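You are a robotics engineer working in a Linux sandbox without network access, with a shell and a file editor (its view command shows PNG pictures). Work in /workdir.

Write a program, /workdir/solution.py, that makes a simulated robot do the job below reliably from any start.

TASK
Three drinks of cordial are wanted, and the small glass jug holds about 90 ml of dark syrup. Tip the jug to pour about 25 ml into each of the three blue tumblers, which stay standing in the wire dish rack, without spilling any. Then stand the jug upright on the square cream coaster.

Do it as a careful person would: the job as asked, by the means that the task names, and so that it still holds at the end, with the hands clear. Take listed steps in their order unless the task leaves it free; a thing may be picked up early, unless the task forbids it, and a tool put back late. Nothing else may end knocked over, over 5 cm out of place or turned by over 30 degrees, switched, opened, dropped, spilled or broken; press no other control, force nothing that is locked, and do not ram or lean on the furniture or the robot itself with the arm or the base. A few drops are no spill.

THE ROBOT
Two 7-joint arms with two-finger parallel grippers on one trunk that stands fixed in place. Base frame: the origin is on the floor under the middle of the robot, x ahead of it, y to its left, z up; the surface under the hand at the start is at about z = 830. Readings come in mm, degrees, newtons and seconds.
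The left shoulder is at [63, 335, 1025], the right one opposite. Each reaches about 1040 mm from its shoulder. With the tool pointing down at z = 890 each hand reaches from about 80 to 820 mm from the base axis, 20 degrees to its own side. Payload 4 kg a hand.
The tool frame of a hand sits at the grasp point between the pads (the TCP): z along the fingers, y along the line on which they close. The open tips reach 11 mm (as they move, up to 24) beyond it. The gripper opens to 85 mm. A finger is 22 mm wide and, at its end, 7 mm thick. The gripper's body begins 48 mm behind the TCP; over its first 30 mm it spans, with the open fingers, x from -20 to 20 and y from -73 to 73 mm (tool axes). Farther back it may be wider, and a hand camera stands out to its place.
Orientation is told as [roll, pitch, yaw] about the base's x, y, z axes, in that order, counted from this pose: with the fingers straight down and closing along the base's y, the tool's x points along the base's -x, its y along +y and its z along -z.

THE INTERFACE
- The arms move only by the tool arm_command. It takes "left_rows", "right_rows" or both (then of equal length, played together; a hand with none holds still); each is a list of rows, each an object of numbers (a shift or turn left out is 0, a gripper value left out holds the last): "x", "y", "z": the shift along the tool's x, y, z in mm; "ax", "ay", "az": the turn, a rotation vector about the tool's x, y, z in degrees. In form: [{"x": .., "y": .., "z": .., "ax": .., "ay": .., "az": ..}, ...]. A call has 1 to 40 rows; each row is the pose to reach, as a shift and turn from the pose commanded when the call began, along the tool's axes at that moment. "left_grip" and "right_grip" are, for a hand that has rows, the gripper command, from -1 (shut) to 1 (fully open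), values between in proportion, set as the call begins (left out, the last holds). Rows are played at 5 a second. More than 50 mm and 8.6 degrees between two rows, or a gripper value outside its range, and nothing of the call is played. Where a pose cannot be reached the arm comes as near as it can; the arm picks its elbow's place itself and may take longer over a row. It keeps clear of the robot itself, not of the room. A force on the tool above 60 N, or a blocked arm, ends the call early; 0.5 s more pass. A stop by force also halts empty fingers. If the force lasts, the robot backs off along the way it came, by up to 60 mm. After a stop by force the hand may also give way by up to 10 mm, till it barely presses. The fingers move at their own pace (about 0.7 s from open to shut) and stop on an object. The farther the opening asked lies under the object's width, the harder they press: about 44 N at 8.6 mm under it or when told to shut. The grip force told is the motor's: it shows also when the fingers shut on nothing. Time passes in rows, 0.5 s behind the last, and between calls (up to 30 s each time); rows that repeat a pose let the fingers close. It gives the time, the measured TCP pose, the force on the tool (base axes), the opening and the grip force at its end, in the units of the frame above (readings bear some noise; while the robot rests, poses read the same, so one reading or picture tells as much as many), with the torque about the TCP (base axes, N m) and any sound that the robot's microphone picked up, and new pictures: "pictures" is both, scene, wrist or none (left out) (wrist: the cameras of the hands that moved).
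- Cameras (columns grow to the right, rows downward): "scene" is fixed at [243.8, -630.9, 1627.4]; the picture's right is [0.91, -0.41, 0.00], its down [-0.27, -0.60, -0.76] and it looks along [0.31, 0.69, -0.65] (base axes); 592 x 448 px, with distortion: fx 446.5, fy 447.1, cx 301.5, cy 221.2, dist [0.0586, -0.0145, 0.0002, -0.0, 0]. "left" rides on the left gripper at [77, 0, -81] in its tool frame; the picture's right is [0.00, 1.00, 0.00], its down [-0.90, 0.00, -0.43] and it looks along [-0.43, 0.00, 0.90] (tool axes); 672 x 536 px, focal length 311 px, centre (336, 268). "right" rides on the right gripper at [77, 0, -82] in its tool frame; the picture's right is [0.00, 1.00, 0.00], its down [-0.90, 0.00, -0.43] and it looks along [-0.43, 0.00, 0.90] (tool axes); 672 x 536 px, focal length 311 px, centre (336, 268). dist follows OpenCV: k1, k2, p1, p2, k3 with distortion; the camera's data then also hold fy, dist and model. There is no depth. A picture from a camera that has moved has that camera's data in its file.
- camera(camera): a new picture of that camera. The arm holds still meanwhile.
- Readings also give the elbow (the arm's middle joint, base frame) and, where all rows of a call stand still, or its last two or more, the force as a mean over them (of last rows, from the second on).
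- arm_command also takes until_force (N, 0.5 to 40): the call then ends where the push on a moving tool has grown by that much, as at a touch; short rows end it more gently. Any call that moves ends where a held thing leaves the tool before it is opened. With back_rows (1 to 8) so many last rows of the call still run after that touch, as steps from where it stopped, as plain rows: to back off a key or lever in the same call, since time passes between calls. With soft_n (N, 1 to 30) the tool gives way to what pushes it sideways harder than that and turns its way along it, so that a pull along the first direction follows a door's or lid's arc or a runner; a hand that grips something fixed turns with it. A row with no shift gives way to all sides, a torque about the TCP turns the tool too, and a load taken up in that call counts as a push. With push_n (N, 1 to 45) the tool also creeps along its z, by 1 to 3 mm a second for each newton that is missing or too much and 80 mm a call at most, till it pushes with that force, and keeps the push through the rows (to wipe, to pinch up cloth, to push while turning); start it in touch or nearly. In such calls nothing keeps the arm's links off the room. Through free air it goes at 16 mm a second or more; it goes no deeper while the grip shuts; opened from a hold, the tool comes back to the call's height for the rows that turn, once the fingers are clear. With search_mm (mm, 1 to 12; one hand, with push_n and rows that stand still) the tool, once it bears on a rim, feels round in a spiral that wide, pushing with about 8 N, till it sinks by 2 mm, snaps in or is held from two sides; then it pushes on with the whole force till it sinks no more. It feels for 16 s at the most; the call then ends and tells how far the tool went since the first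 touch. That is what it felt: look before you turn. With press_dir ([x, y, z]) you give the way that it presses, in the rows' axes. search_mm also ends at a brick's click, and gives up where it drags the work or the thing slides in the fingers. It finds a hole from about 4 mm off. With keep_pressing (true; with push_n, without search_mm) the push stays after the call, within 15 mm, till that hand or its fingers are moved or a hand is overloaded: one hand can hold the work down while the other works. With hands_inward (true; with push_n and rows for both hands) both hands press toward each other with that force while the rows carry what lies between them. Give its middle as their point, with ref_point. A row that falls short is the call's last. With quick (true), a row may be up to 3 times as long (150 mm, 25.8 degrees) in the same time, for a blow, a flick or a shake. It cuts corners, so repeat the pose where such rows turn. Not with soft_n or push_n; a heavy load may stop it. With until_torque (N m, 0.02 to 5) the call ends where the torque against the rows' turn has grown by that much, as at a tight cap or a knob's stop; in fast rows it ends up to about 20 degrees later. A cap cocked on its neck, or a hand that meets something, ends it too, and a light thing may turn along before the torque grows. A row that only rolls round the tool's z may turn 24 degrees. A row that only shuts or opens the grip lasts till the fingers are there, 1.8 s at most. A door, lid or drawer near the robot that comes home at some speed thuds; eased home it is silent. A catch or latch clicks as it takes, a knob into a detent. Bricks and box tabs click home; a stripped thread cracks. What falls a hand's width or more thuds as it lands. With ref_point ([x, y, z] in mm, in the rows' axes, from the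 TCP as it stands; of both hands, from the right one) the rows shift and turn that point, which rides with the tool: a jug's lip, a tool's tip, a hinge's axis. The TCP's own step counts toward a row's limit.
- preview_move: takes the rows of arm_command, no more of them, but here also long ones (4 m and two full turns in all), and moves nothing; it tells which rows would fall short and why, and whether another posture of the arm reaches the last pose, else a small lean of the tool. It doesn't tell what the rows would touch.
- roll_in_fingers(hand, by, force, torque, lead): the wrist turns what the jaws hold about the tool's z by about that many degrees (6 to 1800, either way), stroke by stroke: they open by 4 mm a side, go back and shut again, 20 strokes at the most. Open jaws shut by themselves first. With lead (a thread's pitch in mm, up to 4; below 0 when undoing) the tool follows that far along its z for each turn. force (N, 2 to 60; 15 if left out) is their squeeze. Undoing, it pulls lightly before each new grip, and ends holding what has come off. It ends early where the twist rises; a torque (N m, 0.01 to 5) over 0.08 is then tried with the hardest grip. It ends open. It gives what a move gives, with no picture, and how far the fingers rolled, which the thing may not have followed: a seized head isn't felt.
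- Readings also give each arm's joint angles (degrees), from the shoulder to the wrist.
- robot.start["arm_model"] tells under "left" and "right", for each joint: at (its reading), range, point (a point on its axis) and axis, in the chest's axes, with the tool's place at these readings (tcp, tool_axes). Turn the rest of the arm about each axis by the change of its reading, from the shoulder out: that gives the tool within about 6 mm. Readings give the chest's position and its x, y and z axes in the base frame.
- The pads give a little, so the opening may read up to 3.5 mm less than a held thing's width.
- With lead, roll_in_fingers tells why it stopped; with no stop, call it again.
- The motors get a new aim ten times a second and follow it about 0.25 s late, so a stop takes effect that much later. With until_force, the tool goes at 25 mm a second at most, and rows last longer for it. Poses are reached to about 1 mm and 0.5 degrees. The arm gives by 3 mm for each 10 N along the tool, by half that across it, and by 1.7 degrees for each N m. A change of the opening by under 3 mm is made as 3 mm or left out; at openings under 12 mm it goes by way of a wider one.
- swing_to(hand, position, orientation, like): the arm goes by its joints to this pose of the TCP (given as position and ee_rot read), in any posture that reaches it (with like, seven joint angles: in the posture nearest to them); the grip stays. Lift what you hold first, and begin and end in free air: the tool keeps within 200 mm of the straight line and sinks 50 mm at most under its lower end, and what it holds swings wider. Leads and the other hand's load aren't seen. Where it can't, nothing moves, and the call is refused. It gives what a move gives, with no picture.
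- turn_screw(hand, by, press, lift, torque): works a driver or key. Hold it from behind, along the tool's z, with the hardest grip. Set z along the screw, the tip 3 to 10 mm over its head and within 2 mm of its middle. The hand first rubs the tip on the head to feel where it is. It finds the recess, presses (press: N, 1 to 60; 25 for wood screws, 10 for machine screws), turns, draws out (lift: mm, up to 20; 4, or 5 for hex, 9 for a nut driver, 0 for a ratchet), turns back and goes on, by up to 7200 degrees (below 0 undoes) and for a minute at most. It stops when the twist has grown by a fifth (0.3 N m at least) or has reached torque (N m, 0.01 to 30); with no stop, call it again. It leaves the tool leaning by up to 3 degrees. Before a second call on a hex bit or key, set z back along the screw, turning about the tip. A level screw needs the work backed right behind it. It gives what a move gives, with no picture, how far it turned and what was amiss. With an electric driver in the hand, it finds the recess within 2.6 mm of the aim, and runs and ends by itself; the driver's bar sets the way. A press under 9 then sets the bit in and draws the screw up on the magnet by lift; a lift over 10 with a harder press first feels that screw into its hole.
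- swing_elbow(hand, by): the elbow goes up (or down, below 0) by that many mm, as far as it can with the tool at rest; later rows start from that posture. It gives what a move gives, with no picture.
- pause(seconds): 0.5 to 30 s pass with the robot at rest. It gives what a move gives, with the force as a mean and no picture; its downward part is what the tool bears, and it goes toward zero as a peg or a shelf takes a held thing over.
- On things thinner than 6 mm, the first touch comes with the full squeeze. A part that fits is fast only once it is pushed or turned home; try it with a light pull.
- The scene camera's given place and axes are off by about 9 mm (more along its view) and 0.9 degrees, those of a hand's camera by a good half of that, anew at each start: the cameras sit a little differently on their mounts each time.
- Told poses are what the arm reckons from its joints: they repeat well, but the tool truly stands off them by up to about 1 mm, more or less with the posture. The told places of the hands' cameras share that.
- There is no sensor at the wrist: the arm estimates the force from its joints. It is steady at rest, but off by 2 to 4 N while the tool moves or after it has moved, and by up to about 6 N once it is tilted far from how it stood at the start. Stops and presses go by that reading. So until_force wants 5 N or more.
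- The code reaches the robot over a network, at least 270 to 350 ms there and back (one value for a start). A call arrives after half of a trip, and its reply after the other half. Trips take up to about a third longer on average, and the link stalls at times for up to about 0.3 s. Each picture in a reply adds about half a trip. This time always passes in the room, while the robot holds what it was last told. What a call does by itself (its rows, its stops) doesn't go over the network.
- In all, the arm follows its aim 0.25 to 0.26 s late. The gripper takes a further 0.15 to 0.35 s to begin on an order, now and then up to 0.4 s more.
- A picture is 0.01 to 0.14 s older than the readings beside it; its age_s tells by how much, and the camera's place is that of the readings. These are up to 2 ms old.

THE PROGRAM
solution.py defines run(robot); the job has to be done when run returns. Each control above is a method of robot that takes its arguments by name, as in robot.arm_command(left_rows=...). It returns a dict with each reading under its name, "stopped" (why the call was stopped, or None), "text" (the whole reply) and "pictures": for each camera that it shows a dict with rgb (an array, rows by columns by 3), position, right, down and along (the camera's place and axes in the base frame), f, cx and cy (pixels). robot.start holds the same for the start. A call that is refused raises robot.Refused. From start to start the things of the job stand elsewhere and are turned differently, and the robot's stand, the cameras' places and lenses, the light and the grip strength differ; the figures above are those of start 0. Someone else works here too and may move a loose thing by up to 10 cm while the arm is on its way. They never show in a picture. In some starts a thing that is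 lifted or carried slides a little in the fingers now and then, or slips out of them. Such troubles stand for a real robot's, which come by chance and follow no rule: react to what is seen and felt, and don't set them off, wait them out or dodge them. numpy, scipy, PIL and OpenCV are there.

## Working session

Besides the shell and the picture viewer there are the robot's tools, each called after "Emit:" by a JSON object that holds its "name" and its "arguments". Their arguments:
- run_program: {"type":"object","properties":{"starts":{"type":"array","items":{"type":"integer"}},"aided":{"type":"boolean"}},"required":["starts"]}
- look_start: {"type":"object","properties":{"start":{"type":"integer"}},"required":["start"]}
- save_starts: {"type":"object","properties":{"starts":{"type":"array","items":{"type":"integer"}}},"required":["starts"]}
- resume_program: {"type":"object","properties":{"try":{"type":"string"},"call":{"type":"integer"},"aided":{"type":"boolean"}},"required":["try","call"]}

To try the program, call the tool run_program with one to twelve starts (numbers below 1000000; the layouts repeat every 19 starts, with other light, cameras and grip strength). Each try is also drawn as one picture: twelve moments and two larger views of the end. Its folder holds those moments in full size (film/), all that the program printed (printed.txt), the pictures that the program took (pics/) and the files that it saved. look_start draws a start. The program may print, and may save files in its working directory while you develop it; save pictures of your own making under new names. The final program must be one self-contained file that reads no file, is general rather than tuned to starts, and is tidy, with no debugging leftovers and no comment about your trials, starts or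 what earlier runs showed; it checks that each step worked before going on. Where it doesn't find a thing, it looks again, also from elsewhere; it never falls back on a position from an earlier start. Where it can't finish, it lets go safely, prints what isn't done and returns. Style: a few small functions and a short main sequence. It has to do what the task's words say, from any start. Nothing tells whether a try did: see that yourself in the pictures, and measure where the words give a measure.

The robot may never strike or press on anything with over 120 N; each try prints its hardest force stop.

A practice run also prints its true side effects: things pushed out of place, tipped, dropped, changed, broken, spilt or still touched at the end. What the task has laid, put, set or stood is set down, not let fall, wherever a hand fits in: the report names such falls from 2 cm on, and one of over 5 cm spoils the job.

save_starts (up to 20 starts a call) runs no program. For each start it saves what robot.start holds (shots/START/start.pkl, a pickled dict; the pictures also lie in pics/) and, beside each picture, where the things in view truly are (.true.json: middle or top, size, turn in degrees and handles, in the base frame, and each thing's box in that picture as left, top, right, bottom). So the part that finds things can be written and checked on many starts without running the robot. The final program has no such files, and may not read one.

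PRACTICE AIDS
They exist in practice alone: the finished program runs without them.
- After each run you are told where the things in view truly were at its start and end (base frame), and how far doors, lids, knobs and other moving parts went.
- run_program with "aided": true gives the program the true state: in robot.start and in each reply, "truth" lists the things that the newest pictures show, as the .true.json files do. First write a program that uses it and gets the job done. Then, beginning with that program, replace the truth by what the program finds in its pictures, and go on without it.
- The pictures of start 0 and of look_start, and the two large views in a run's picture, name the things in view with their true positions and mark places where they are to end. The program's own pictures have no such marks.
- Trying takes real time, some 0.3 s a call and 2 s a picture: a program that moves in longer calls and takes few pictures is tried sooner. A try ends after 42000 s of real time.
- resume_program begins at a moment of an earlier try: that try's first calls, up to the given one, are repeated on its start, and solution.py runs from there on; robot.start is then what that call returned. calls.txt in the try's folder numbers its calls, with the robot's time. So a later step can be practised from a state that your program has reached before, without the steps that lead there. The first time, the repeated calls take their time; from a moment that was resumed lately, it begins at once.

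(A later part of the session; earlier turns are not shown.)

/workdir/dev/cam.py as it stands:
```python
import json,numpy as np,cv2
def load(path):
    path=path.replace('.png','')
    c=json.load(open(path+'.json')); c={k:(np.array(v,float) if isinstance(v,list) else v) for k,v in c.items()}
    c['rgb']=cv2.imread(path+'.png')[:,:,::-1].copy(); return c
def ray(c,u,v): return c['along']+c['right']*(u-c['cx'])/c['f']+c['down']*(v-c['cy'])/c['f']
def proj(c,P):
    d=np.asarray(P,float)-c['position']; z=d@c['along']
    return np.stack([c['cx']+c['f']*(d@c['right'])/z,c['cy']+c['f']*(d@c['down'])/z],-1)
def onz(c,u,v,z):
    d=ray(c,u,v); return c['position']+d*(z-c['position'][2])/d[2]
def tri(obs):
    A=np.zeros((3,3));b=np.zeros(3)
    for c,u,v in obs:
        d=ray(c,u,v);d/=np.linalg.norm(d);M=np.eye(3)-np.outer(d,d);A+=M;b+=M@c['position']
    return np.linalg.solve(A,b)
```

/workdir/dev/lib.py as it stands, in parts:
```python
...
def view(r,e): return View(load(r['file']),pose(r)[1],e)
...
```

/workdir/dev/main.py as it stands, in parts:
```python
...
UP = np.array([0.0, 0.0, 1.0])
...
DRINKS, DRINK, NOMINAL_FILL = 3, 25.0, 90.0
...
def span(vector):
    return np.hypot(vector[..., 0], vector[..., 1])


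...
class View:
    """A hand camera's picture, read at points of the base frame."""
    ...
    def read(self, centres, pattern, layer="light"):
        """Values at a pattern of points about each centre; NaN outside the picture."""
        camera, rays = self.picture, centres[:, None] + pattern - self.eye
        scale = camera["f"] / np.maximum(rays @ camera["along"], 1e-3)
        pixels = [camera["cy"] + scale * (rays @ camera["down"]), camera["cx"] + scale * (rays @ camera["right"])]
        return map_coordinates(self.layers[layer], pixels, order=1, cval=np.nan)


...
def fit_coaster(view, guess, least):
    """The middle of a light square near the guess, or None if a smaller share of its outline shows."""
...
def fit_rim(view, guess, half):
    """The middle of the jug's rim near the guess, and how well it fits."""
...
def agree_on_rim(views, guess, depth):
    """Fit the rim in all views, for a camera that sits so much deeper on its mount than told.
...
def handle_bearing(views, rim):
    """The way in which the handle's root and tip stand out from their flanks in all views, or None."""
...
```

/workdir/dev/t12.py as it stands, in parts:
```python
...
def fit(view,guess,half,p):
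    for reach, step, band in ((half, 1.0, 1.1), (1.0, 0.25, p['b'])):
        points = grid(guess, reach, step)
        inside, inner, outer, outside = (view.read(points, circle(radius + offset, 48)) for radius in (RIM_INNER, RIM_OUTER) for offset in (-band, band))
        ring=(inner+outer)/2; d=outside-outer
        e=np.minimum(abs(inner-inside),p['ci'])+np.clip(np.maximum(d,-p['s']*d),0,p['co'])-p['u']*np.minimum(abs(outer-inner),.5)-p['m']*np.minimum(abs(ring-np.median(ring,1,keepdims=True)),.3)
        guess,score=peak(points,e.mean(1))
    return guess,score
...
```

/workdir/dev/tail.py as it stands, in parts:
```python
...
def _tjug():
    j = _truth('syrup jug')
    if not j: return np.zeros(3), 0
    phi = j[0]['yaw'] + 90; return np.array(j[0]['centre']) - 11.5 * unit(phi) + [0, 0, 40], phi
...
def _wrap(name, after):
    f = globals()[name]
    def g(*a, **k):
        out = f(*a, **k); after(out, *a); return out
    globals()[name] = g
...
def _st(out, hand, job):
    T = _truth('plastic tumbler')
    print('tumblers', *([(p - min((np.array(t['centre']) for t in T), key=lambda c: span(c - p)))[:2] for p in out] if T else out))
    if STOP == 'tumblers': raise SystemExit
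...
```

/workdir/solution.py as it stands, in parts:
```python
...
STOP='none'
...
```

```bash
cd /workdir; cat dev/main.py
```

```text
"""Pour three drinks of syrup from the glass jug into the blue tumblers, then stand the jug on the coaster.

The left hand takes the jug from above, with the handle on the side away from its camera, and tips it
about its lip. How much stays in the jug follows from how far it is tipped.
Lengths are in mm, angles in degrees, places in the base frame.
"""
from dataclasses import dataclass
from itertools import chain

import cv2
import numpy as np
from scipy.ndimage import map_coordinates
from scipy.spatial.transform import Rotation

# The robot: tool axes with the fingers down, the hand's camera in the tool frame, an elbow-up posture.
UP = np.array([0.0, 0.0, 1.0])
SHOULDER = np.array([63.0, 335.0, 1025.0])
DOWN = np.diag([-1.0, 1.0, -1.0])
TCP = np.zeros(3)
CAMERA = np.array([77.0, 0.0, -81.0])
ELBOW_UP = [30, 15, 0, 70, 0, 95, 120]
LOOKOUTS = [(420, 100, 0), (620, 0, 38), (420, -120, 0), (600, 280, 0), (440, 380, 0)]  # x, y, tilt

# The things: sizes and heights, and the jug's lip in the tool frame while it is held.
COUNTER = 830.0
COASTER_TOP, COASTER_HALF = COUNTER + 8, 42.5
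TUMBLER_RIM, TUMBLER_RADIUS = COUNTER + 158, 34.0
JUG_HEIGHT, JUG_WIDTH, RIM_INNER, RIM_OUTER = 80.0, 56.0, 19.3, 22.3
GRIP_DEPTH = 39.0
LIP = np.array([RIM_OUTER, 0.0, -GRIP_DEPTH])

# The syrup: ml in a drink, and ml that stay in the jug against its tilt.
DRINKS, DRINK, NOMINAL_FILL = 3, 25.0, 90.0
KEPT = ([6, 13, 24, 38, 56, 67.5, 78.5, 91, 105], [98, 91, 85, 78, 70, 65, 60, 53, 44])


class Setback(Exception):
    """A step didn't work."""


@dataclass
class Job:
    jug: np.ndarray = None
    row: np.ndarray = None
    coaster: np.ndarray = None
    syrup: float = NOMINAL_FILL
    poured: int = 0
    standing: bool = False


# ---- Geometry ----

def unit(angle):
    angle = np.radians(angle)
    return np.stack([np.cos(angle), np.sin(angle), 0 * angle], -1)


def bearing(vector):
    return np.degrees(np.arctan2(vector[..., 1], vector[..., 0]))


def heading(point):
    return bearing(point - SHOULDER)


def span(vector):
    return np.hypot(vector[..., 0], vector[..., 1])


def axes(yaw, tilt):
    return Rotation.from_euler("yz", [-tilt, yaw], degrees=True).as_matrix() @ DOWN


def circle(radius, count):
    return radius * unit(np.arange(count) * 360 / count)


def grid(centre, half, step):
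    ticks = np.arange(-half, half + step / 2, step)
    return centre + np.stack(np.meshgrid(ticks, ticks, [0.0]), -1).reshape(-1, 3)


def worktop(height, reach):
    points = grid(np.array([550.0, 0.0, height]), 520, 5)
    return points[(points[:, 0] > 240) & (span(points - SHOULDER) < reach)]


def peak(points, scores):
    scores = np.nan_to_num(scores)
    return points[scores.argmax()], scores.max()


# ---- Seeing ----

class View:
    """A hand camera's picture, read at points of the base frame."""

    def __init__(self, picture, frame=DOWN, camera_error=TCP):
        self.picture, self.frame = picture, frame
        self.eye = np.array(picture["position"]) + frame @ camera_error
        logs = np.log(cv2.GaussianBlur(picture["rgb"].astype(np.float32), (0, 0), 0.7) + 8)
        tint = logs[..., 2] - logs[..., 0]
        self.layers = {"light": logs[..., 1], "blue": np.clip((tint - np.median(tint) - 0.15) / 0.2, 0, 1)}

    def read(self, centres, pattern, layer="light"):
        """Values at a pattern of points about each centre; NaN outside the picture."""
        camera, rays = self.picture, centres[:, None] + pattern - self.eye
        scale = camera["f"] / np.maximum(rays @ camera["along"], 1e-3)
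        pixels = [camera["cy"] + scale * (rays @ camera["down"]), camera["cx"] + scale * (rays @ camera["right"])]
        return map_coordinates(self.layers[layer], pixels, order=1, cval=np.nan)


def spot(view, points, sign, core, surround, contrast):
    """Where a patch is lighter (sign 1) or darker (-1) than its surround on nearly all sides, or None."""
    inside = np.sort(sign * view.read(points, circle(core, 8)))[:, 1]
    outside = np.min([sign * view.read(points, circle(radius, 16)) for radius in surround], 0)
    place, score = peak(points, inside - np.quantile(outside, 0.93, axis=1))
    return place if score > contrast else None


def spot_jug(view):
    place = spot(view, worktop(COUNTER + JUG_HEIGHT - 20, 720), -1, 8, (22, 32, 44), 1.2)
    return None if place is None else place + 20 * UP


def spot_coaster(view):
    place = spot(view, worktop(COASTER_TOP, 800), 1, 34, (66,), 0.6)
    return None if place is None else fit_coaster(view, place, 0.7)


def spot_tumblers(view, least=0.3):
    """The middles of the tumblers' rims from left to right, or None."""
    points, rims = worktop(TUMBLER_RIM, 1000), []
    scores = tumbler_scores(view, points)
    for _ in range(DRINKS):
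        rim, score = peak(points, scores)
        if score < least:
            return None
        scores[span(points - rim) < 2 * TUMBLER_RADIUS] = 0
        near = grid(rim, 6, 1)
        rims.append(peak(near, tumbler_scores(view, near))[0])
    return np.array(sorted(rims, key=lambda rim: -rim[1]))


def tumbler_scores(view, points):
    """How much each point looks like the middle of a blue disc whose far edge stands out."""
    far = unit(bearing(points - view.eye)[:, None] + np.linspace(-75, 75, 15))
    edge = sum(view.read(points, (TUMBLER_RADIUS - band) * far, "blue")
               - view.read(points, (TUMBLER_RADIUS + band) * far, "blue") for band in (1, 3, 5)) / 3
    return edge.mean(1) * view.read(points, circle(20, 12), "blue").mean(1)


def fit_coaster(view, guess, least):
    """The middle of a light square near the guess, or None if a smaller share of its outline shows."""
    normals, along = np.repeat([0, 90, 180, 270], 10), np.tile(np.linspace(-36, 36, 10), 4)[:, None]
    for half, step, band in ((30, 3, 4.0), (4, 1, 1.5)):
        points, scores = grid(guess, half, step), []
        for turn in np.arange(0, 90, 1.5 * step):
            inner, outer = (view.read(points, r * unit(normals + turn) + along * unit(normals + turn + 90))
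                            for r in (COASTER_HALF - band, COASTER_HALF + band))
            scores.append(np.nan_to_num(np.clip(2 * (inner - outer), 0, 1)).mean(1))
        guess, score = peak(points, np.max(scores, 0))
    return guess if score > least else None


def rim_scores(view, points, band):
    """How much each point looks like the middle of the jug's rim: an even ring with two edges."""
    inside, inner, outer, outside = (view.read(points, circle(radius + offset, 48))
                                     for radius in (RIM_INNER, RIM_OUTER) for offset in (-band, band))
    ring = (inner + outer) / 2
    edges = np.minimum(abs(inner - inside), 0.3) + np.minimum(abs(outer - outside), 0.5)
    flaws = 0.6 * np.minimum(abs(outer - inner), 0.5) + np.minimum(abs(ring - np.median(ring, 1)[:, None]), 0.3)
    return np.nan_to_num((edges - flaws).mean(1))


def fit_rim(view, guess, half):
    """The middle of the jug's rim near the guess, and how well it fits."""
    if half > 3:
        points = grid(guess, half, 1)
        guess, half = peak(points, rim_scores(view, points, 1.1))[0], 1
    points = grid(guess, half, 0.25)
    return peak(points, rim_scores(view, points, 0.6))


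def agree_on_rim(views, guess, depth):
    """Fit the rim in all views, for a camera that sits so much deeper on its mount than told.

    Gives the merit of the fit, the rim's middle and the camera's offset in the tool frame.
    """
    model = np.vstack([np.c_[np.eye(2), -view.frame[:2, :2]] for view in views])
    places = np.tile(guess[:2], (len(views), 1))
    for half in (24, 2, 2):
        fits = [fit_rim(view, np.array([*place, guess[2] + depth]), half) for view, place in zip(views, places)]
        seen = np.array([rim[:2] for rim, _ in fits])
        solution = np.linalg.lstsq(model, seen.ravel(), rcond=None)[0]
        places = (model @ solution).reshape(-1, 2)
    scores = [score for _, score in fits]
    merit = (np.mean(scores) + min(scores)) / 2 - 0.1 * span(places - seen).max()
    return merit, np.array([*solution[:2], guess[2]]), np.array([*solution[2:], depth])


def handle_bearing(views, rim):
    """The way in which the handle's root and tip stand out from their flanks in all views, or None."""
    angles, scores = np.arange(0, 360, 2.0), 0
    across = np.linspace(-7, 7, 15)[:, None] * unit(angles + 90)[:, None]
    for radius, depth in ((22, 1), (46, 13)):
        strips = np.mean([[view.read(rim + (radius + step) * unit(angles) - depth * UP, across) for view in views]
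                          for step in (-1.5, -0.5, 0.5, 1.5)], 0)
        middle, flanks = strips[..., 5:10].mean(-1), strips[..., [0, -1]]
        contrast = np.maximum(flanks.min(-1) - middle, middle - flanks.max(-1))
        scores = scores + np.clip(np.fmin.reduce(contrast), 0, 0.6)
    angle, score = peak(angles, scores)
    _, rival = peak(angles, scores * (abs((angles - angle + 180) % 360 - 180) > 25))
    handle_bearing.info = score, rival
    return angle if score > 1.4 * rival + 0.05 else None


def syrup_volume(view, rim):
    """The ml in the jug, from how far under the rim the syrup meets the far wall."""
    levels = np.arange(44, 66, 0.2)
    radii = (22.6 - 0.13 * (levels - 55))[:, None, None]
    centres, far = rim + np.outer(levels - JUG_HEIGHT, UP), unit(bearing(rim - view.eye) + np.linspace(-35, 35, 29))
    steps = view.read(centres, (radii + 0.5) * far) - view.read(centres, (radii - 0.5) * far)
    level, contrast = peak(levels, np.median(steps, 1))
    return 89 + 1.63 * (level - 55) if contrast > 0.25 else NOMINAL_FILL


# ---- Moving ----

class Hand:
    """The left hand. A state is (x, y, z, yaw, tilt) of a point ref that rides with the tool."""

    def __init__(self, robot):
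        self.robot, self.reply = robot, robot.start
        self.camera_error, self.calibrated, self.surveys, self.loaded = np.zeros(3), False, 0, False

    def pose(self):
        turn = Rotation.from_euler("xyz", self.reply["left_ee_rot"], degrees=True).as_matrix()
        return np.array(self.reply["left_position"]), turn @ DOWN

    def state(self, ref=TCP):
        tcp, frame = self.pose()
        yaw = heading(tcp) + (bearing(frame[:, 1]) - 90 - heading(tcp)) % 360
        return np.array([*(tcp + frame @ ref), yaw, np.degrees(np.arctan2(frame[:, 2] @ unit(yaw), -frame[2, 2]))])

    def row(self, state, ref):
        (tcp, frame), goal = self.pose(), axes(*state[3:])
        shift = frame.T @ (state[:3] - goal @ ref - tcp)
        turn = Rotation.from_matrix(frame.T @ goal).as_rotvec(degrees=True)
        return dict(zip(("x", "y", "z", "ax", "ay", "az"), map(float, [*shift, *turn])))

    def play(self, states, ref=TCP, **options):
        """Go through the states. Tells whether a touch that until_force waited for ended the move."""
        for first in range(0, len(states), 40):
            part = states[first:first + 40]
            self.reply = self.robot.arm_command(left_rows=[self.row(state, ref) for state in part], **options)
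            if self.loaded and self.reply["left_opening"] < JUG_WIDTH - 8:
                self.loaded = False
                raise Setback("the jug slipped out of the fingers")
            if self.reply["stopped"] and "until_force" in options:
                return True
            if self.reply["stopped"] or np.linalg.norm(list(self.row(part[-1], ref).values())) > 6:
                raise Setback(self.reply["stopped"] or "the arm fell short of its aim")
        return False

    def move(self, point, yaw, tilt=0.0, ref=TCP, mm=36.0, deg=8.0, **options):
        """Go straight to a state with an easy start and end, by at most mm and deg a row."""
        start, goal = self.state(ref), np.array([*point, yaw, tilt])
        turn = np.hypot(*(goal - start)[3:])
        way = np.linalg.norm((goal - start)[:3]) + np.radians(turn) * np.linalg.norm(ref)
        steps = np.r_[0.3, 0.7, np.ones(max(0, int(max(way / mm, turn / deg)) - 1)), 0.7, 0.3]
        return self.play(start + np.outer(np.cumsum(steps) / steps.sum(), goal - start), ref, **options)

    def grip(self, command):
        self.loaded = False
        self.play([self.state()] * 6, left_grip=command)
        return self.reply["left_opening"]

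    def look(self):
        return View(self.robot.camera(camera="left")["pictures"]["left"], self.pose()[1], self.camera_error)

    def look_down(self, point, yaw, aside=20):
        """A view from above a point and so far to its side."""
        self.move(point + 140 * UP, yaw, ref=CAMERA - [aside, 0, 0])
        return self.look()

    def withdraw(self):
        """Back out from under the shelf, or rise, and bring the hand upright over the open worktop."""
        x, y, z, yaw, tilt = self.state()
        if tilt > 10:
            self.move([x - 170, y, 1070], yaw, min(tilt, 40), mm=25, deg=5)
        elif z < 1000:
            self.move([x, y, 1000], yaw, mm=20)
        self.move([min(x, 480), max(y, -120), 1045], yaw, mm=28, deg=6)


def make_room(hand):
    """Park the right arm at its own side and bring the left one into its elbow-up posture."""
    robot = hand.robot
    robot.swing_to(hand="right", position=[420, -520, 1200], orientation=[0, 0, -60],
                   like=robot.start["right_joint angles"])
    hand.reply = robot.swing_to(hand="left", position=[400, 100, 1150], orientation=[0, 0, 20], like=ELBOW_UP)


def search(hand, spotter, name, views=()):
    """Find a thing in the given views, else from one lookout after another."""
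    def tour():
        hand.withdraw()
        for x, y, tilt in LOOKOUTS:
            lookout = np.array([x, y, 1100.0])
            hand.move(lookout, heading(lookout) + 30, tilt, mm=28, deg=5)
            yield hand.look()

    for view in chain(views, tour()):
        place = spotter(view)
        if place is not None:
            return place
    raise Setback(f"{name} could not be found")


# ---- The steps ----

def survey_jug(hand, guess):
    """The rim's middle and the handle's bearing from four views, or None if these disagree.

    The views also tell how the camera sits on its mount; its depth is set once, by the jug on the counter.
    """
    hand.surveys += 1
    yaws = heading(guess) + 35 * (hand.surveys % 3) + np.array([65, 145, 225, 225])
    views = [hand.look_down(guess, yaw, aside) for yaw, aside in zip(yaws, (20, 20, 20, 77))]
    rim, error = agree_on_rim(views, guess)
    if hand.calibrated:
        rim, error = rim + error[2] * UP, error * [1, 1, 0]
    views = [View(view.picture, view.frame, hand.camera_error + error) for view in views]
    survey_jug.info = 0, [(fit_rim(view, rim, 1.5), fit_rim.score)[1] for view in views]
    if any(fit_rim(view, rim, 1.5) is None for view in views):
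        return None
    hand.camera_error, hand.calibrated = hand.camera_error + error, True
    handle = handle_bearing(views[:3], rim)
    return None if handle is None else (rim, handle)


def take_jug(hand, job):
    sighting = survey_jug(hand, job.jug)
    if sighting is None:
        job.jug = search(hand, spot_jug, "the jug")
        raise Setback("the jug did not stand where it was last seen")
    job.jug, handle = sighting
    yaw = heading(job.jug) + np.clip((handle - heading(job.jug)) % 360, 25, 335)
    hand.move(job.jug + 30 * UP, yaw)
    view = hand.look()
    rim = fit_rim(view, job.jug, 2)
    if rim is None:
        raise Setback("the jug has moved")
    if job.poured == 0:
        job.syrup = syrup_volume(view, rim)
    if hand.move(job.jug - GRIP_DEPTH * UP, yaw, mm=10, until_force=10):
        raise Setback("the fingers met something on their way down")
    if abs(hand.grip(0) - JUG_WIDTH) > 4:
        raise Setback("the fingers did not close on the jug's belly")
    hand.loaded = True
    hand.move(job.jug + 100 * UP, yaw, mm=15)
    hand.withdraw()


def survey_tumblers(hand, job):
    """With the jug in hand, the tumblers' rims from close by."""
    for side in (40, 0, 80):
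        middle = np.median(job.row, 0)
        hand.withdraw()
        hand.move([480, middle[1] + side, 1045], heading(middle) + 25, mm=25)
        hand.move(middle + [-40, side, 110], heading(middle) + 20, 38, mm=20, deg=4)
        rims = spot_tumblers(hand.look(), 0.6)
        if rims is not None:
            return rims
    job.row = search(hand, spot_tumblers, "the tumblers")
    raise Setback("the tumblers did not stand where they were last seen")


def pouring_state(rim, tilt):
    """The lip's state over a tumbler: the stream clings to the jug, so the lip is short of the middle."""
    yaw = heading(rim) + 20
    height = np.interp(tilt, [30, 50, 60, 76, 100], [92, 66, 58, 58, 78])
    return np.array([*(rim - 12 * unit(yaw) + height * UP), yaw, tilt])


def pour_drink(hand, job):
    """Pour into the next tumbler, if it still stands where it was seen."""
    rim = job.row[job.poured]
    start, end = np.interp([job.syrup, job.syrup - DRINK], *KEPT) - [12, 0]
    over = pouring_state(rim, start)
    hand.move(over[:3], *over[3:], ref=LIP, mm=14, deg=2)
    if not np.nanmax(tumbler_scores(hand.look(), grid(rim, 16, 2)), initial=0) > 0.6:
        return False
    tilts = np.r_[np.linspace(start, end, 23)[1:], [end] * 13, np.linspace(end, end - 11, 6)[1:], [end - 12] * 10]
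    job.poured, job.syrup = job.poured + 1, job.syrup - DRINK
    hand.play([pouring_state(rim, tilt) for tilt in tilts], LIP)
    return True


def pour_drinks(hand, job):
    for _ in range(4):
        job.row = survey_tumblers(hand, job)
        while pour_drink(hand, job):
            if job.poured == DRINKS:
                return hand.withdraw()
    raise Setback("a tumbler was not under the jug")


def set_down(hand, place, yaw):
    """Lower the jug until it stands on the place, let go and rise."""
    standing = place + (JUG_HEIGHT - GRIP_DEPTH) * UP
    touched = hand.move(standing - 12 * UP, yaw, mm=3, until_force=6)
    if not touched or hand.state()[2] > standing[2] + 12:
        raise Setback("the jug did not come to stand")
    hand.grip(1)
    hand.move(place + 150 * UP, yaw, mm=15)


def stand_jug(hand, job):
    yaw = 60
    hand.move([480, job.coaster[1], 1030], yaw, mm=28, deg=6)
    for _ in range(4):
        hand.move(job.coaster + 45 * unit(yaw) + 170 * UP, yaw, mm=28)
        job.coaster = search(hand, spot_coaster, "the coaster", [hand.look()])
        hand.move(job.coaster + 170 * UP, yaw, mm=28)
        blocked = hand.move(job.coaster + 65 * UP, yaw, mm=20, until_force=10)
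        seen = fit_coaster(hand.look(), job.coaster, 0.4)
        if not blocked and seen is not None and span(seen - job.coaster) < 6:
            break
        hand.move(job.coaster + 170 * UP, yaw, mm=20)
    else:
        raise Setback("the jug could not be brought over the coaster")
    job.jug = job.coaster + JUG_HEIGHT * UP
    set_down(hand, job.coaster, yaw)
    view = hand.look_down(job.jug, yaw)
    rim, seen = fit_rim(view, job.jug, 20), fit_coaster(view, job.coaster, 0.4)
    if rim is None or seen is None or span(rim - seen) > 15:
        raise Setback("the jug does not stand in the middle of the coaster")
    job.standing = True


def let_go(hand, job):
    """Put the jug back where it last stood if it is in hand, and take the open hand clear."""
    if hand.loaded:
        hand.withdraw()
        yaw = hand.state()[3]
        hand.move(job.jug + 90 * UP, yaw, mm=25)
        hand.move(job.jug - 15 * UP, yaw, mm=15, until_force=10)
        set_down(hand, job.jug - JUG_HEIGHT * UP, yaw)
    hand.grip(1)
    hand.withdraw()


def attempt(hand, job):
    """Do what is left of the job."""
    if not hand.loaded:
        take_jug(hand, job)
    if job.poured < DRINKS:
        pour_drinks(hand, job)
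    stand_jug(hand, job)


def run(robot):
    hand, job = Hand(robot), Job()
    views = [View(robot.start["pictures"][side]) for side in ("right", "left")]
    try:
        make_room(hand)
        job.jug = search(hand, spot_jug, "the jug", views)
        job.row = search(hand, spot_tumblers, "the tumblers", views)
        job.coaster = search(hand, spot_coaster, "the coaster", views)
        for _ in range(6):
            try:
                attempt(hand, job)
                break
            except Setback as setback:
                print("Setback:", setback)
                if not hand.loaded:
                    hand.grip(1)
                hand.withdraw()
        let_go(hand, job)
    except (Setback, robot.Refused) as setback:
        print("Stopped:", setback)
    if not job.standing:
        print(f"Not done: {DRINKS - job.poured} drinks are still to pour, and the jug is not on the coaster.")
```

```bash
cd /workdir; cat dev/mk.sh; echo ------; cat dev/tail.py; echo ------; cat dev/lib.py; echo -----; cat dev/t15.py; ls runs
```

```text
mk () 
{ 
    ( cat dev/main.py;
    echo "STOP='$1'";
    cat dev/tail.py ) > solution.py
}
------

# ---- dev tail ----
import pickle, sys
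np.set_printoptions(precision=1, suppress=True, linewidth=200)
RECORD = []
def _truth(name):
    for r in RECORD[::-1]:
        t = [t for t in r.get('truth') or [] if t['name'] == name] if r['pic'] else []
        if t: return t
def _tjug():
    j = _truth('syrup jug')
    if not j: return np.zeros(3), 0
    phi = j[0]['yaw'] + 90; return np.array(j[0]['centre']) - 11.5 * unit(phi) + [0, 0, 40], phi
class Proxy:
    def __init__(s, r): s.r, s.start, s.Refused = r, r.start, r.Refused
    def __getattr__(s, name):
        def call(**k):
            rep = getattr(s.r, name)(**k)
            rec = dict(RECORD[-1]) if name == 'camera' and RECORD else {}
            rec.update({a: b for a, b in rep.items() if a != 'pictures'})
            f = sys._getframe(1); tags = []
            while f: tags.append(f.f_code.co_name); f = f.f_back
            rec.update(call=name, pic=bool(rep.get('pictures')), tag='/'.join(t for t in tags[::-1] if t in globals() and t not in ('run', '_run', 'attempt')), cam=getattr(HAND[0], 'camera_error', None) if HAND else None)
            RECORD.append(rec); pickle.dump(RECORD, open('record.pkl', 'wb'))
            return rep
        return call
HAND = []
_init = Hand.__init__
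def _i(s, r): _init(s, r); HAND.append(s)
Hand.__init__ = _i
def _wrap(name, after):
    f = globals()[name]
    def g(*a, **k):
        out = f(*a, **k); after(out, *a); return out
    globals()[name] = g
def _sj(out, hand, guess):
    j, phi = _tjug(); m, sc = survey_jug.info
    print('survey', (np.array(sc) * 100).astype(int), 'cam', hand.camera_error, None if out is None else '%s handle %.0f' % (out[0] - j, (out[1] - phi + 180) % 360 - 180), '%.2f/%.2f' % getattr(handle_bearing, 'info', (0, 0)))
_wrap('survey_jug', _sj)
def _sv(out, view, rim):
    print('volume %.1f hover' % out, (rim - _tjug()[0])[:2], '%.2f' % fit_rim.score)
    if STOP == 'hover': raise SystemExit
_wrap('syrup_volume', _sv)
def _st(out, hand, job):
    T = _truth('plastic tumbler')
    print('tumblers', *([(p - min((np.array(t['centre']) for t in T), key=lambda c: span(c - p)))[:2] for p in out] if T else out))
    if STOP == 'tumblers': raise SystemExit
_wrap('survey_tumblers', _st)
_run = run
def run(robot):
    try: _run(Proxy(robot))
    except SystemExit: pass
------
import sys,pickle,glob; sys.path.insert(0,'/workdir/dev')
from cam import load,proj; from main import *; from jv import tjug; from rec import pose
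np.set_printoptions(precision=1,suppress=True,linewidth=200)
def record(d):
    R=pickle.load(open(d+'/record.pkl','rb')); files=sorted(glob.glob(d+'/pics/*_left.png'))[1:]; k=0
    for r in R:
        if r['pic']: r['file']=files[k] if k<len(files) else None; k+=1
    return R
def pics(d,tag=''): return [r for r in record(d) if r['pic'] and tag in r['tag']]
def cam(d): return record(d)[-1]['cam']
def view(r,e): return View(load(r['file']),pose(r)[1],e)
def rect(v,c,half=60,S=3,gamma=.6):
    g=np.arange(-half,half,1/S); X,Y=np.meshgrid(g,g); p=dict(v.picture,position=v.eye)
    uv=proj(p,c+np.stack([X,-Y,0*X],-1)).astype(np.float32)
    return (255*(cv2.remap(p['rgb'][:,:,::-1].copy(),uv[...,0],uv[...,1],cv2.INTER_CUBIC)/255.)**gamma).astype(np.uint8)
if __name__=='__main__':
  for d in sys.argv[1:]:
    print(d)
    for r in record(d):
        p,R=pose(r); j=[t for t in r.get('truth') or [] if t['name']=='syrup jug'] if r['pic'] else []; js=''
        if j: j=j[0]; js='jug %s tilt %d/%.1f'%(np.round(R.T@(np.array(j['centre'])-p),1),j['tilt'],np.degrees(np.arccos(min(1,-R[2,2]))))
        print('%-40s %5.1f %s q4 %3.0f q7 %4.0f F %s op %.1f'%(r['tag'][-40:]+'*'*r['pic'],r['clock'],np.round(p).astype(int),r['left_joint angles'][3],r['left_joint angles'][6],np.round(r['left_ft_force']).astype(int),r['left_opening']),js,(r['stopped'] or '')[:70])
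-----
from t12 import *; import time
def two(a):
    d,ez,O,hv,ck=a
    if d=='018_start3': P=pics('runs/'+d); O,hv=P[-4:-1],P[-1]
    V=[view(r,np.zeros(3)) for r in O+[hv]]; j,phi=tjug(hv); t=time.time(); C=[agree_on_rim(V,j+[7.3,-8.4,0],h) for h in np.arange(-15,16,1.5)]; t=time.time()-t
    best,rim,e=max(C,key=lambda c:c[0]); riv=max(c[0] for c in C if abs(c[2][2]-e[2])>4)
    V=[view(r,e) for r in O+[hv]]; h=handle_bearing(V[:3],rim); q,sc=fit_rim(V[3],rim,2)
    false=max(fit_rim(V[3],j+r*unit(a),2)[1] for r in (12,25,45) for a in range(0,360,45))
    s='%-12s c %-11s e %-16s (%.0f) merit %.2f riv %.2f hover %.2f false %.2f h %s %.2f/%.2f V %.1f %.1fs'%(d,(rim-j)[:2],e,ez,best,riv,sc,false,None if h is None else int((h-phi+180)%360-180),*handle_bearing.info,syrup_volume(V[3],q),t)
    if ck: k=tjug(ck)[0]; q,sc=fit_rim(view(ck,e),k+[3,2,0],20); s+=' check %s %.2f'%((q-k)[:2],sc)
    return s
if __name__=='__main__':
  with Pool(2) as pool: print('\n'.join(pool.map(two,sets())))
002_start0
003_start0
004_start0
005_start0
005_start3
006_start0
007_start0
008_start0
008_start1
008_start2
008_start3
008_start4
008_start5
008_start6
008_start7
009_start1
010_start1
011_start1
012_start1
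013_start1
014_start1
015_start1
016_start14
016_start5
017_start0
017_start15
017_start2
017_start3
017_start6
017_start8
018_start18
018_start3
018_start8
019_start21
019_start23
019_start27
019_start32
```

```bash
cd /workdir; cp dev/main.py dev/main_v1.py; python - <<'E'
import re
s=open('dev/main.py').read()
old=s[s.index("    rim, error = agree_on_rim(views, guess)\n"):s.index("def take_jug")]
new='''    fits = [agree_on_rim(views, guess, depth) for depth in np.arange(-15, 16, 1.5)]
    merit, rim, error = max(fits, key=lambda fit: fit[0])
    if merit < RIM_SEEN:
        return None
    if hand.calibrated:
        rim, error = rim + error[2] * UP, error * [1, 1, 0]
    hand.camera_error, hand.calibrated = hand.camera_error + error, True
    handle = handle_bearing([View(view.picture, view.frame, hand.camera_error) for view in views[:3]], rim)
    return None if handle is None else (rim, handle)


'''
s=s.replace(old,new)
s=s.replace('''    rim = fit_rim(view, job.jug, 2)
    if rim is None:
''','''    rim, score = fit_rim(view, job.jug, 2)
    if score < RIM_SEEN:
''')
s=s.replace('''    rim, seen = fit_rim(view, job.jug, 20), fit_coaster(view, job.coaster, 0.4)
    if rim is None or seen is None or span(rim - seen) > 15:
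''','''    (rim, score), seen = fit_rim(view, job.jug, 20), fit_coaster(view, job.coaster, 0.4)
    if score < RIM_SEEN or seen is None or span(rim - seen) > 15:
''')
s=s.replace("GRIP_DEPTH = 39.0\n","GRIP_DEPTH = 39.0\nRIM_SEEN = 0.16  # the least score of a fitted rim\n")
s=s.replace("    handle_bearing.info = score, rival\n","")
s=s.replace("return 89 + 1.63 * (level - 55) if contrast > 0.25 else NOMINAL_FILL","return np.clip(89 + 1.63 * (level - 55), 80, 100) if contrast > 0.25 else NOMINAL_FILL")
open('dev/main.py','w').write(s)

t=open('dev/tail.py').read()
old=t[t.index("def _sj("):t.index("def _st(")]
new='''LAST = {}
def _ag(out, *a): LAST.setdefault('m', []).append(out[0])
_wrap('agree_on_rim', _ag)
def _fr(out, *a): LAST['score'] = out[1]
_wrap('fit_rim', _fr)
def _sj(out, hand, guess):
    j, phi = _tjug(); m = LAST.pop('m')
    print('survey merit %.2f' % max(m), 'cam', hand.camera_error, None if out is None else '%s handle %.0f' % (out[0] - j, (out[1] - phi + 180) % 360 - 180))
_wrap('survey_jug', _sj)
def _sv(out, view, rim):
    print('volume %.1f hover' % out, (rim - _tjug()[0])[:2], '%.2f' % LAST['score'])
    if STOP == 'hover': raise SystemExit
_wrap('syrup_volume', _sv)
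def _sd(out, hand, job): print('check %.2f' % LAST['score'])
_wrap('stand_jug', _sd)
'''
t=t.replace(old,new)
open('dev/tail.py','w').write(t)
E
. dev/mk.sh; mk none; python -c "import solution"; cat dev/c1.py; sed -n 1,200p dev/core.py
```

```text
def tip(H,lip,yaw,a,b):
    tilts=np.r_[np.linspace(a,b,23)[1:],[b]*13,np.linspace(b,b-11,6)[1:]]
    H.play([np.array([*lip,yaw,t]) for t in tilts],LIP)
def run(robot):
    H=Hand(robot); lip=[520,330,1060]; a=44
    H.move(lip,25,0,LIP); H.move(lip,25,a,LIP,mm=15,deg=3)
    for b in ENDS:
        H.play([H.state(LIP)]*2,LIP)
        tip(H,lip,25,a,b); a=b-11
    H.play([H.state(LIP)]*5,LIP)
    print(H.reply['left_opening'],H.state())
import cv2
import numpy as np
from scipy.optimize import least_squares
from scipy.spatial.transform import Rotation

COUNTER = 830.0
SHOULDER = np.array([63.0, 335.0, 1025.0])
DOWN = np.diag([-1.0, 1.0, -1.0])
CAMERA = np.array([77.0, 0.0, -81.0])
JUG_HEIGHT = 80.0
GRIP_DEPTH = 39.0
LIP = np.array([22.3, 0.0, -GRIP_DEPTH])


def unit(angle):
    return np.array([np.cos(np.radians(angle)), np.sin(np.radians(angle)), 0.0])


def heading(point):
    return np.degrees(np.arctan2(point[1] - SHOULDER[1], point[0] - SHOULDER[0]))


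def axes(yaw, tilt):
    return Rotation.from_euler("yz", [-tilt, yaw], degrees=True).as_matrix() @ DOWN


def read_pose(reply, side):
    turn = Rotation.from_euler("xyz", reply[side + "_ee_rot"], degrees=True).as_matrix()
    return np.array(reply[side + "_position"], float), turn @ DOWN


def rows_for(reply, side, poses):
    origin, frame = read_pose(reply, side)
    names = ("x", "y", "z", "ax", "ay", "az")
    turns = [Rotation.from_matrix(frame.T @ tool).as_rotvec(degrees=True) for _, tool in poses]
    return [dict(zip(names, map(float, [*(frame.T @ (tcp - origin)), *turn])))
            for (tcp, _), turn in zip(poses, turns)]


class Hand:
    def __init__(self, robot):
        self.robot, self.reply, self.offset = robot, robot.start, np.zeros(3)

    def state(self, ref=np.zeros(3)):
        tcp, frame = read_pose(self.reply, "left")
        yaw = np.degrees(np.arctan2(-frame[0, 1], frame[1, 1]))
        yaw = heading(tcp) + (yaw - heading(tcp)) % 360
        tilt = np.degrees(np.arctan2(frame[:, 2] @ unit(yaw), -frame[2, 2]))
        return np.array([*(tcp + frame @ ref), yaw, tilt])

    def play(self, states, ref=np.zeros(3), look=False, **options):
        poses = [(s[:3] - axes(*s[3:]) @ ref, axes(*s[3:])) for s in states]
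        for first in range(0, len(poses), 40):
            if look and first + 40 >= len(poses):
                options["pictures"] = "wrist"
            rows = rows_for(self.reply, "left", poses[first:first + 40])
            self.reply = self.robot.arm_command(left_rows=rows, **options)
            LOG(self.reply, states[min(first + 39, len(poses) - 1)], poses[min(first + 39, len(poses) - 1)])
            if self.reply["stopped"]:
                return False
        return True

    def move(self, point, yaw, tilt=0.0, ref=np.zeros(3), mm=38.0, deg=8.0, **options):
        start, goal = self.state(ref), np.array([*point, yaw, tilt])
        turn = np.hypot(*(goal - start)[3:])
        way = np.linalg.norm((goal - start)[:3]) + np.radians(turn) * np.linalg.norm(ref)
        steps = np.r_[0.3, 0.7, np.ones(max(0, int(np.ceil(max(way / mm, turn / deg))) - 2)), 0.7, 0.3]
        shares = np.cumsum(steps) / steps.sum()
        return self.play(start + np.outer(shares, goal - start), ref, **options)

    def grip(self, command, **options):
        return self.play([self.state()] * 6, left_grip=command, **options)


def park_right(robot):
    tcp, _ = read_pose(robot.start, "right")
    goal = np.array([420.0, -520.0, 1200.0])
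    poses = [(tcp + (goal - tcp) * k, axes(-60 * k, 0)) for k in np.linspace(0, 1, 15)[1:]]
    return robot.arm_command(right_rows=rows_for(robot.start, "right", poses))

import pickle
RECORD = []; TAG = ['']
def LOG(r, state, pose):
    p, R = read_pose(r, 'left')
    rec = {k: v for k, v in r.items() if k != 'pictures'}
    rec.update(tag=TAG[0], state=np.array(state), pic='left' in (r.get('pictures') or {}), err=np.linalg.norm(p - pose[0]), aerr=np.degrees(Rotation.from_matrix(R.T @ pose[1]).magnitude()))
    RECORD.append(rec); pickle.dump(RECORD, open('record.pkl', 'wb'))
def tag(t): TAG[0] = t
def truth(r, name): return [t for t in r['truth'] if t['name'] == name]
```

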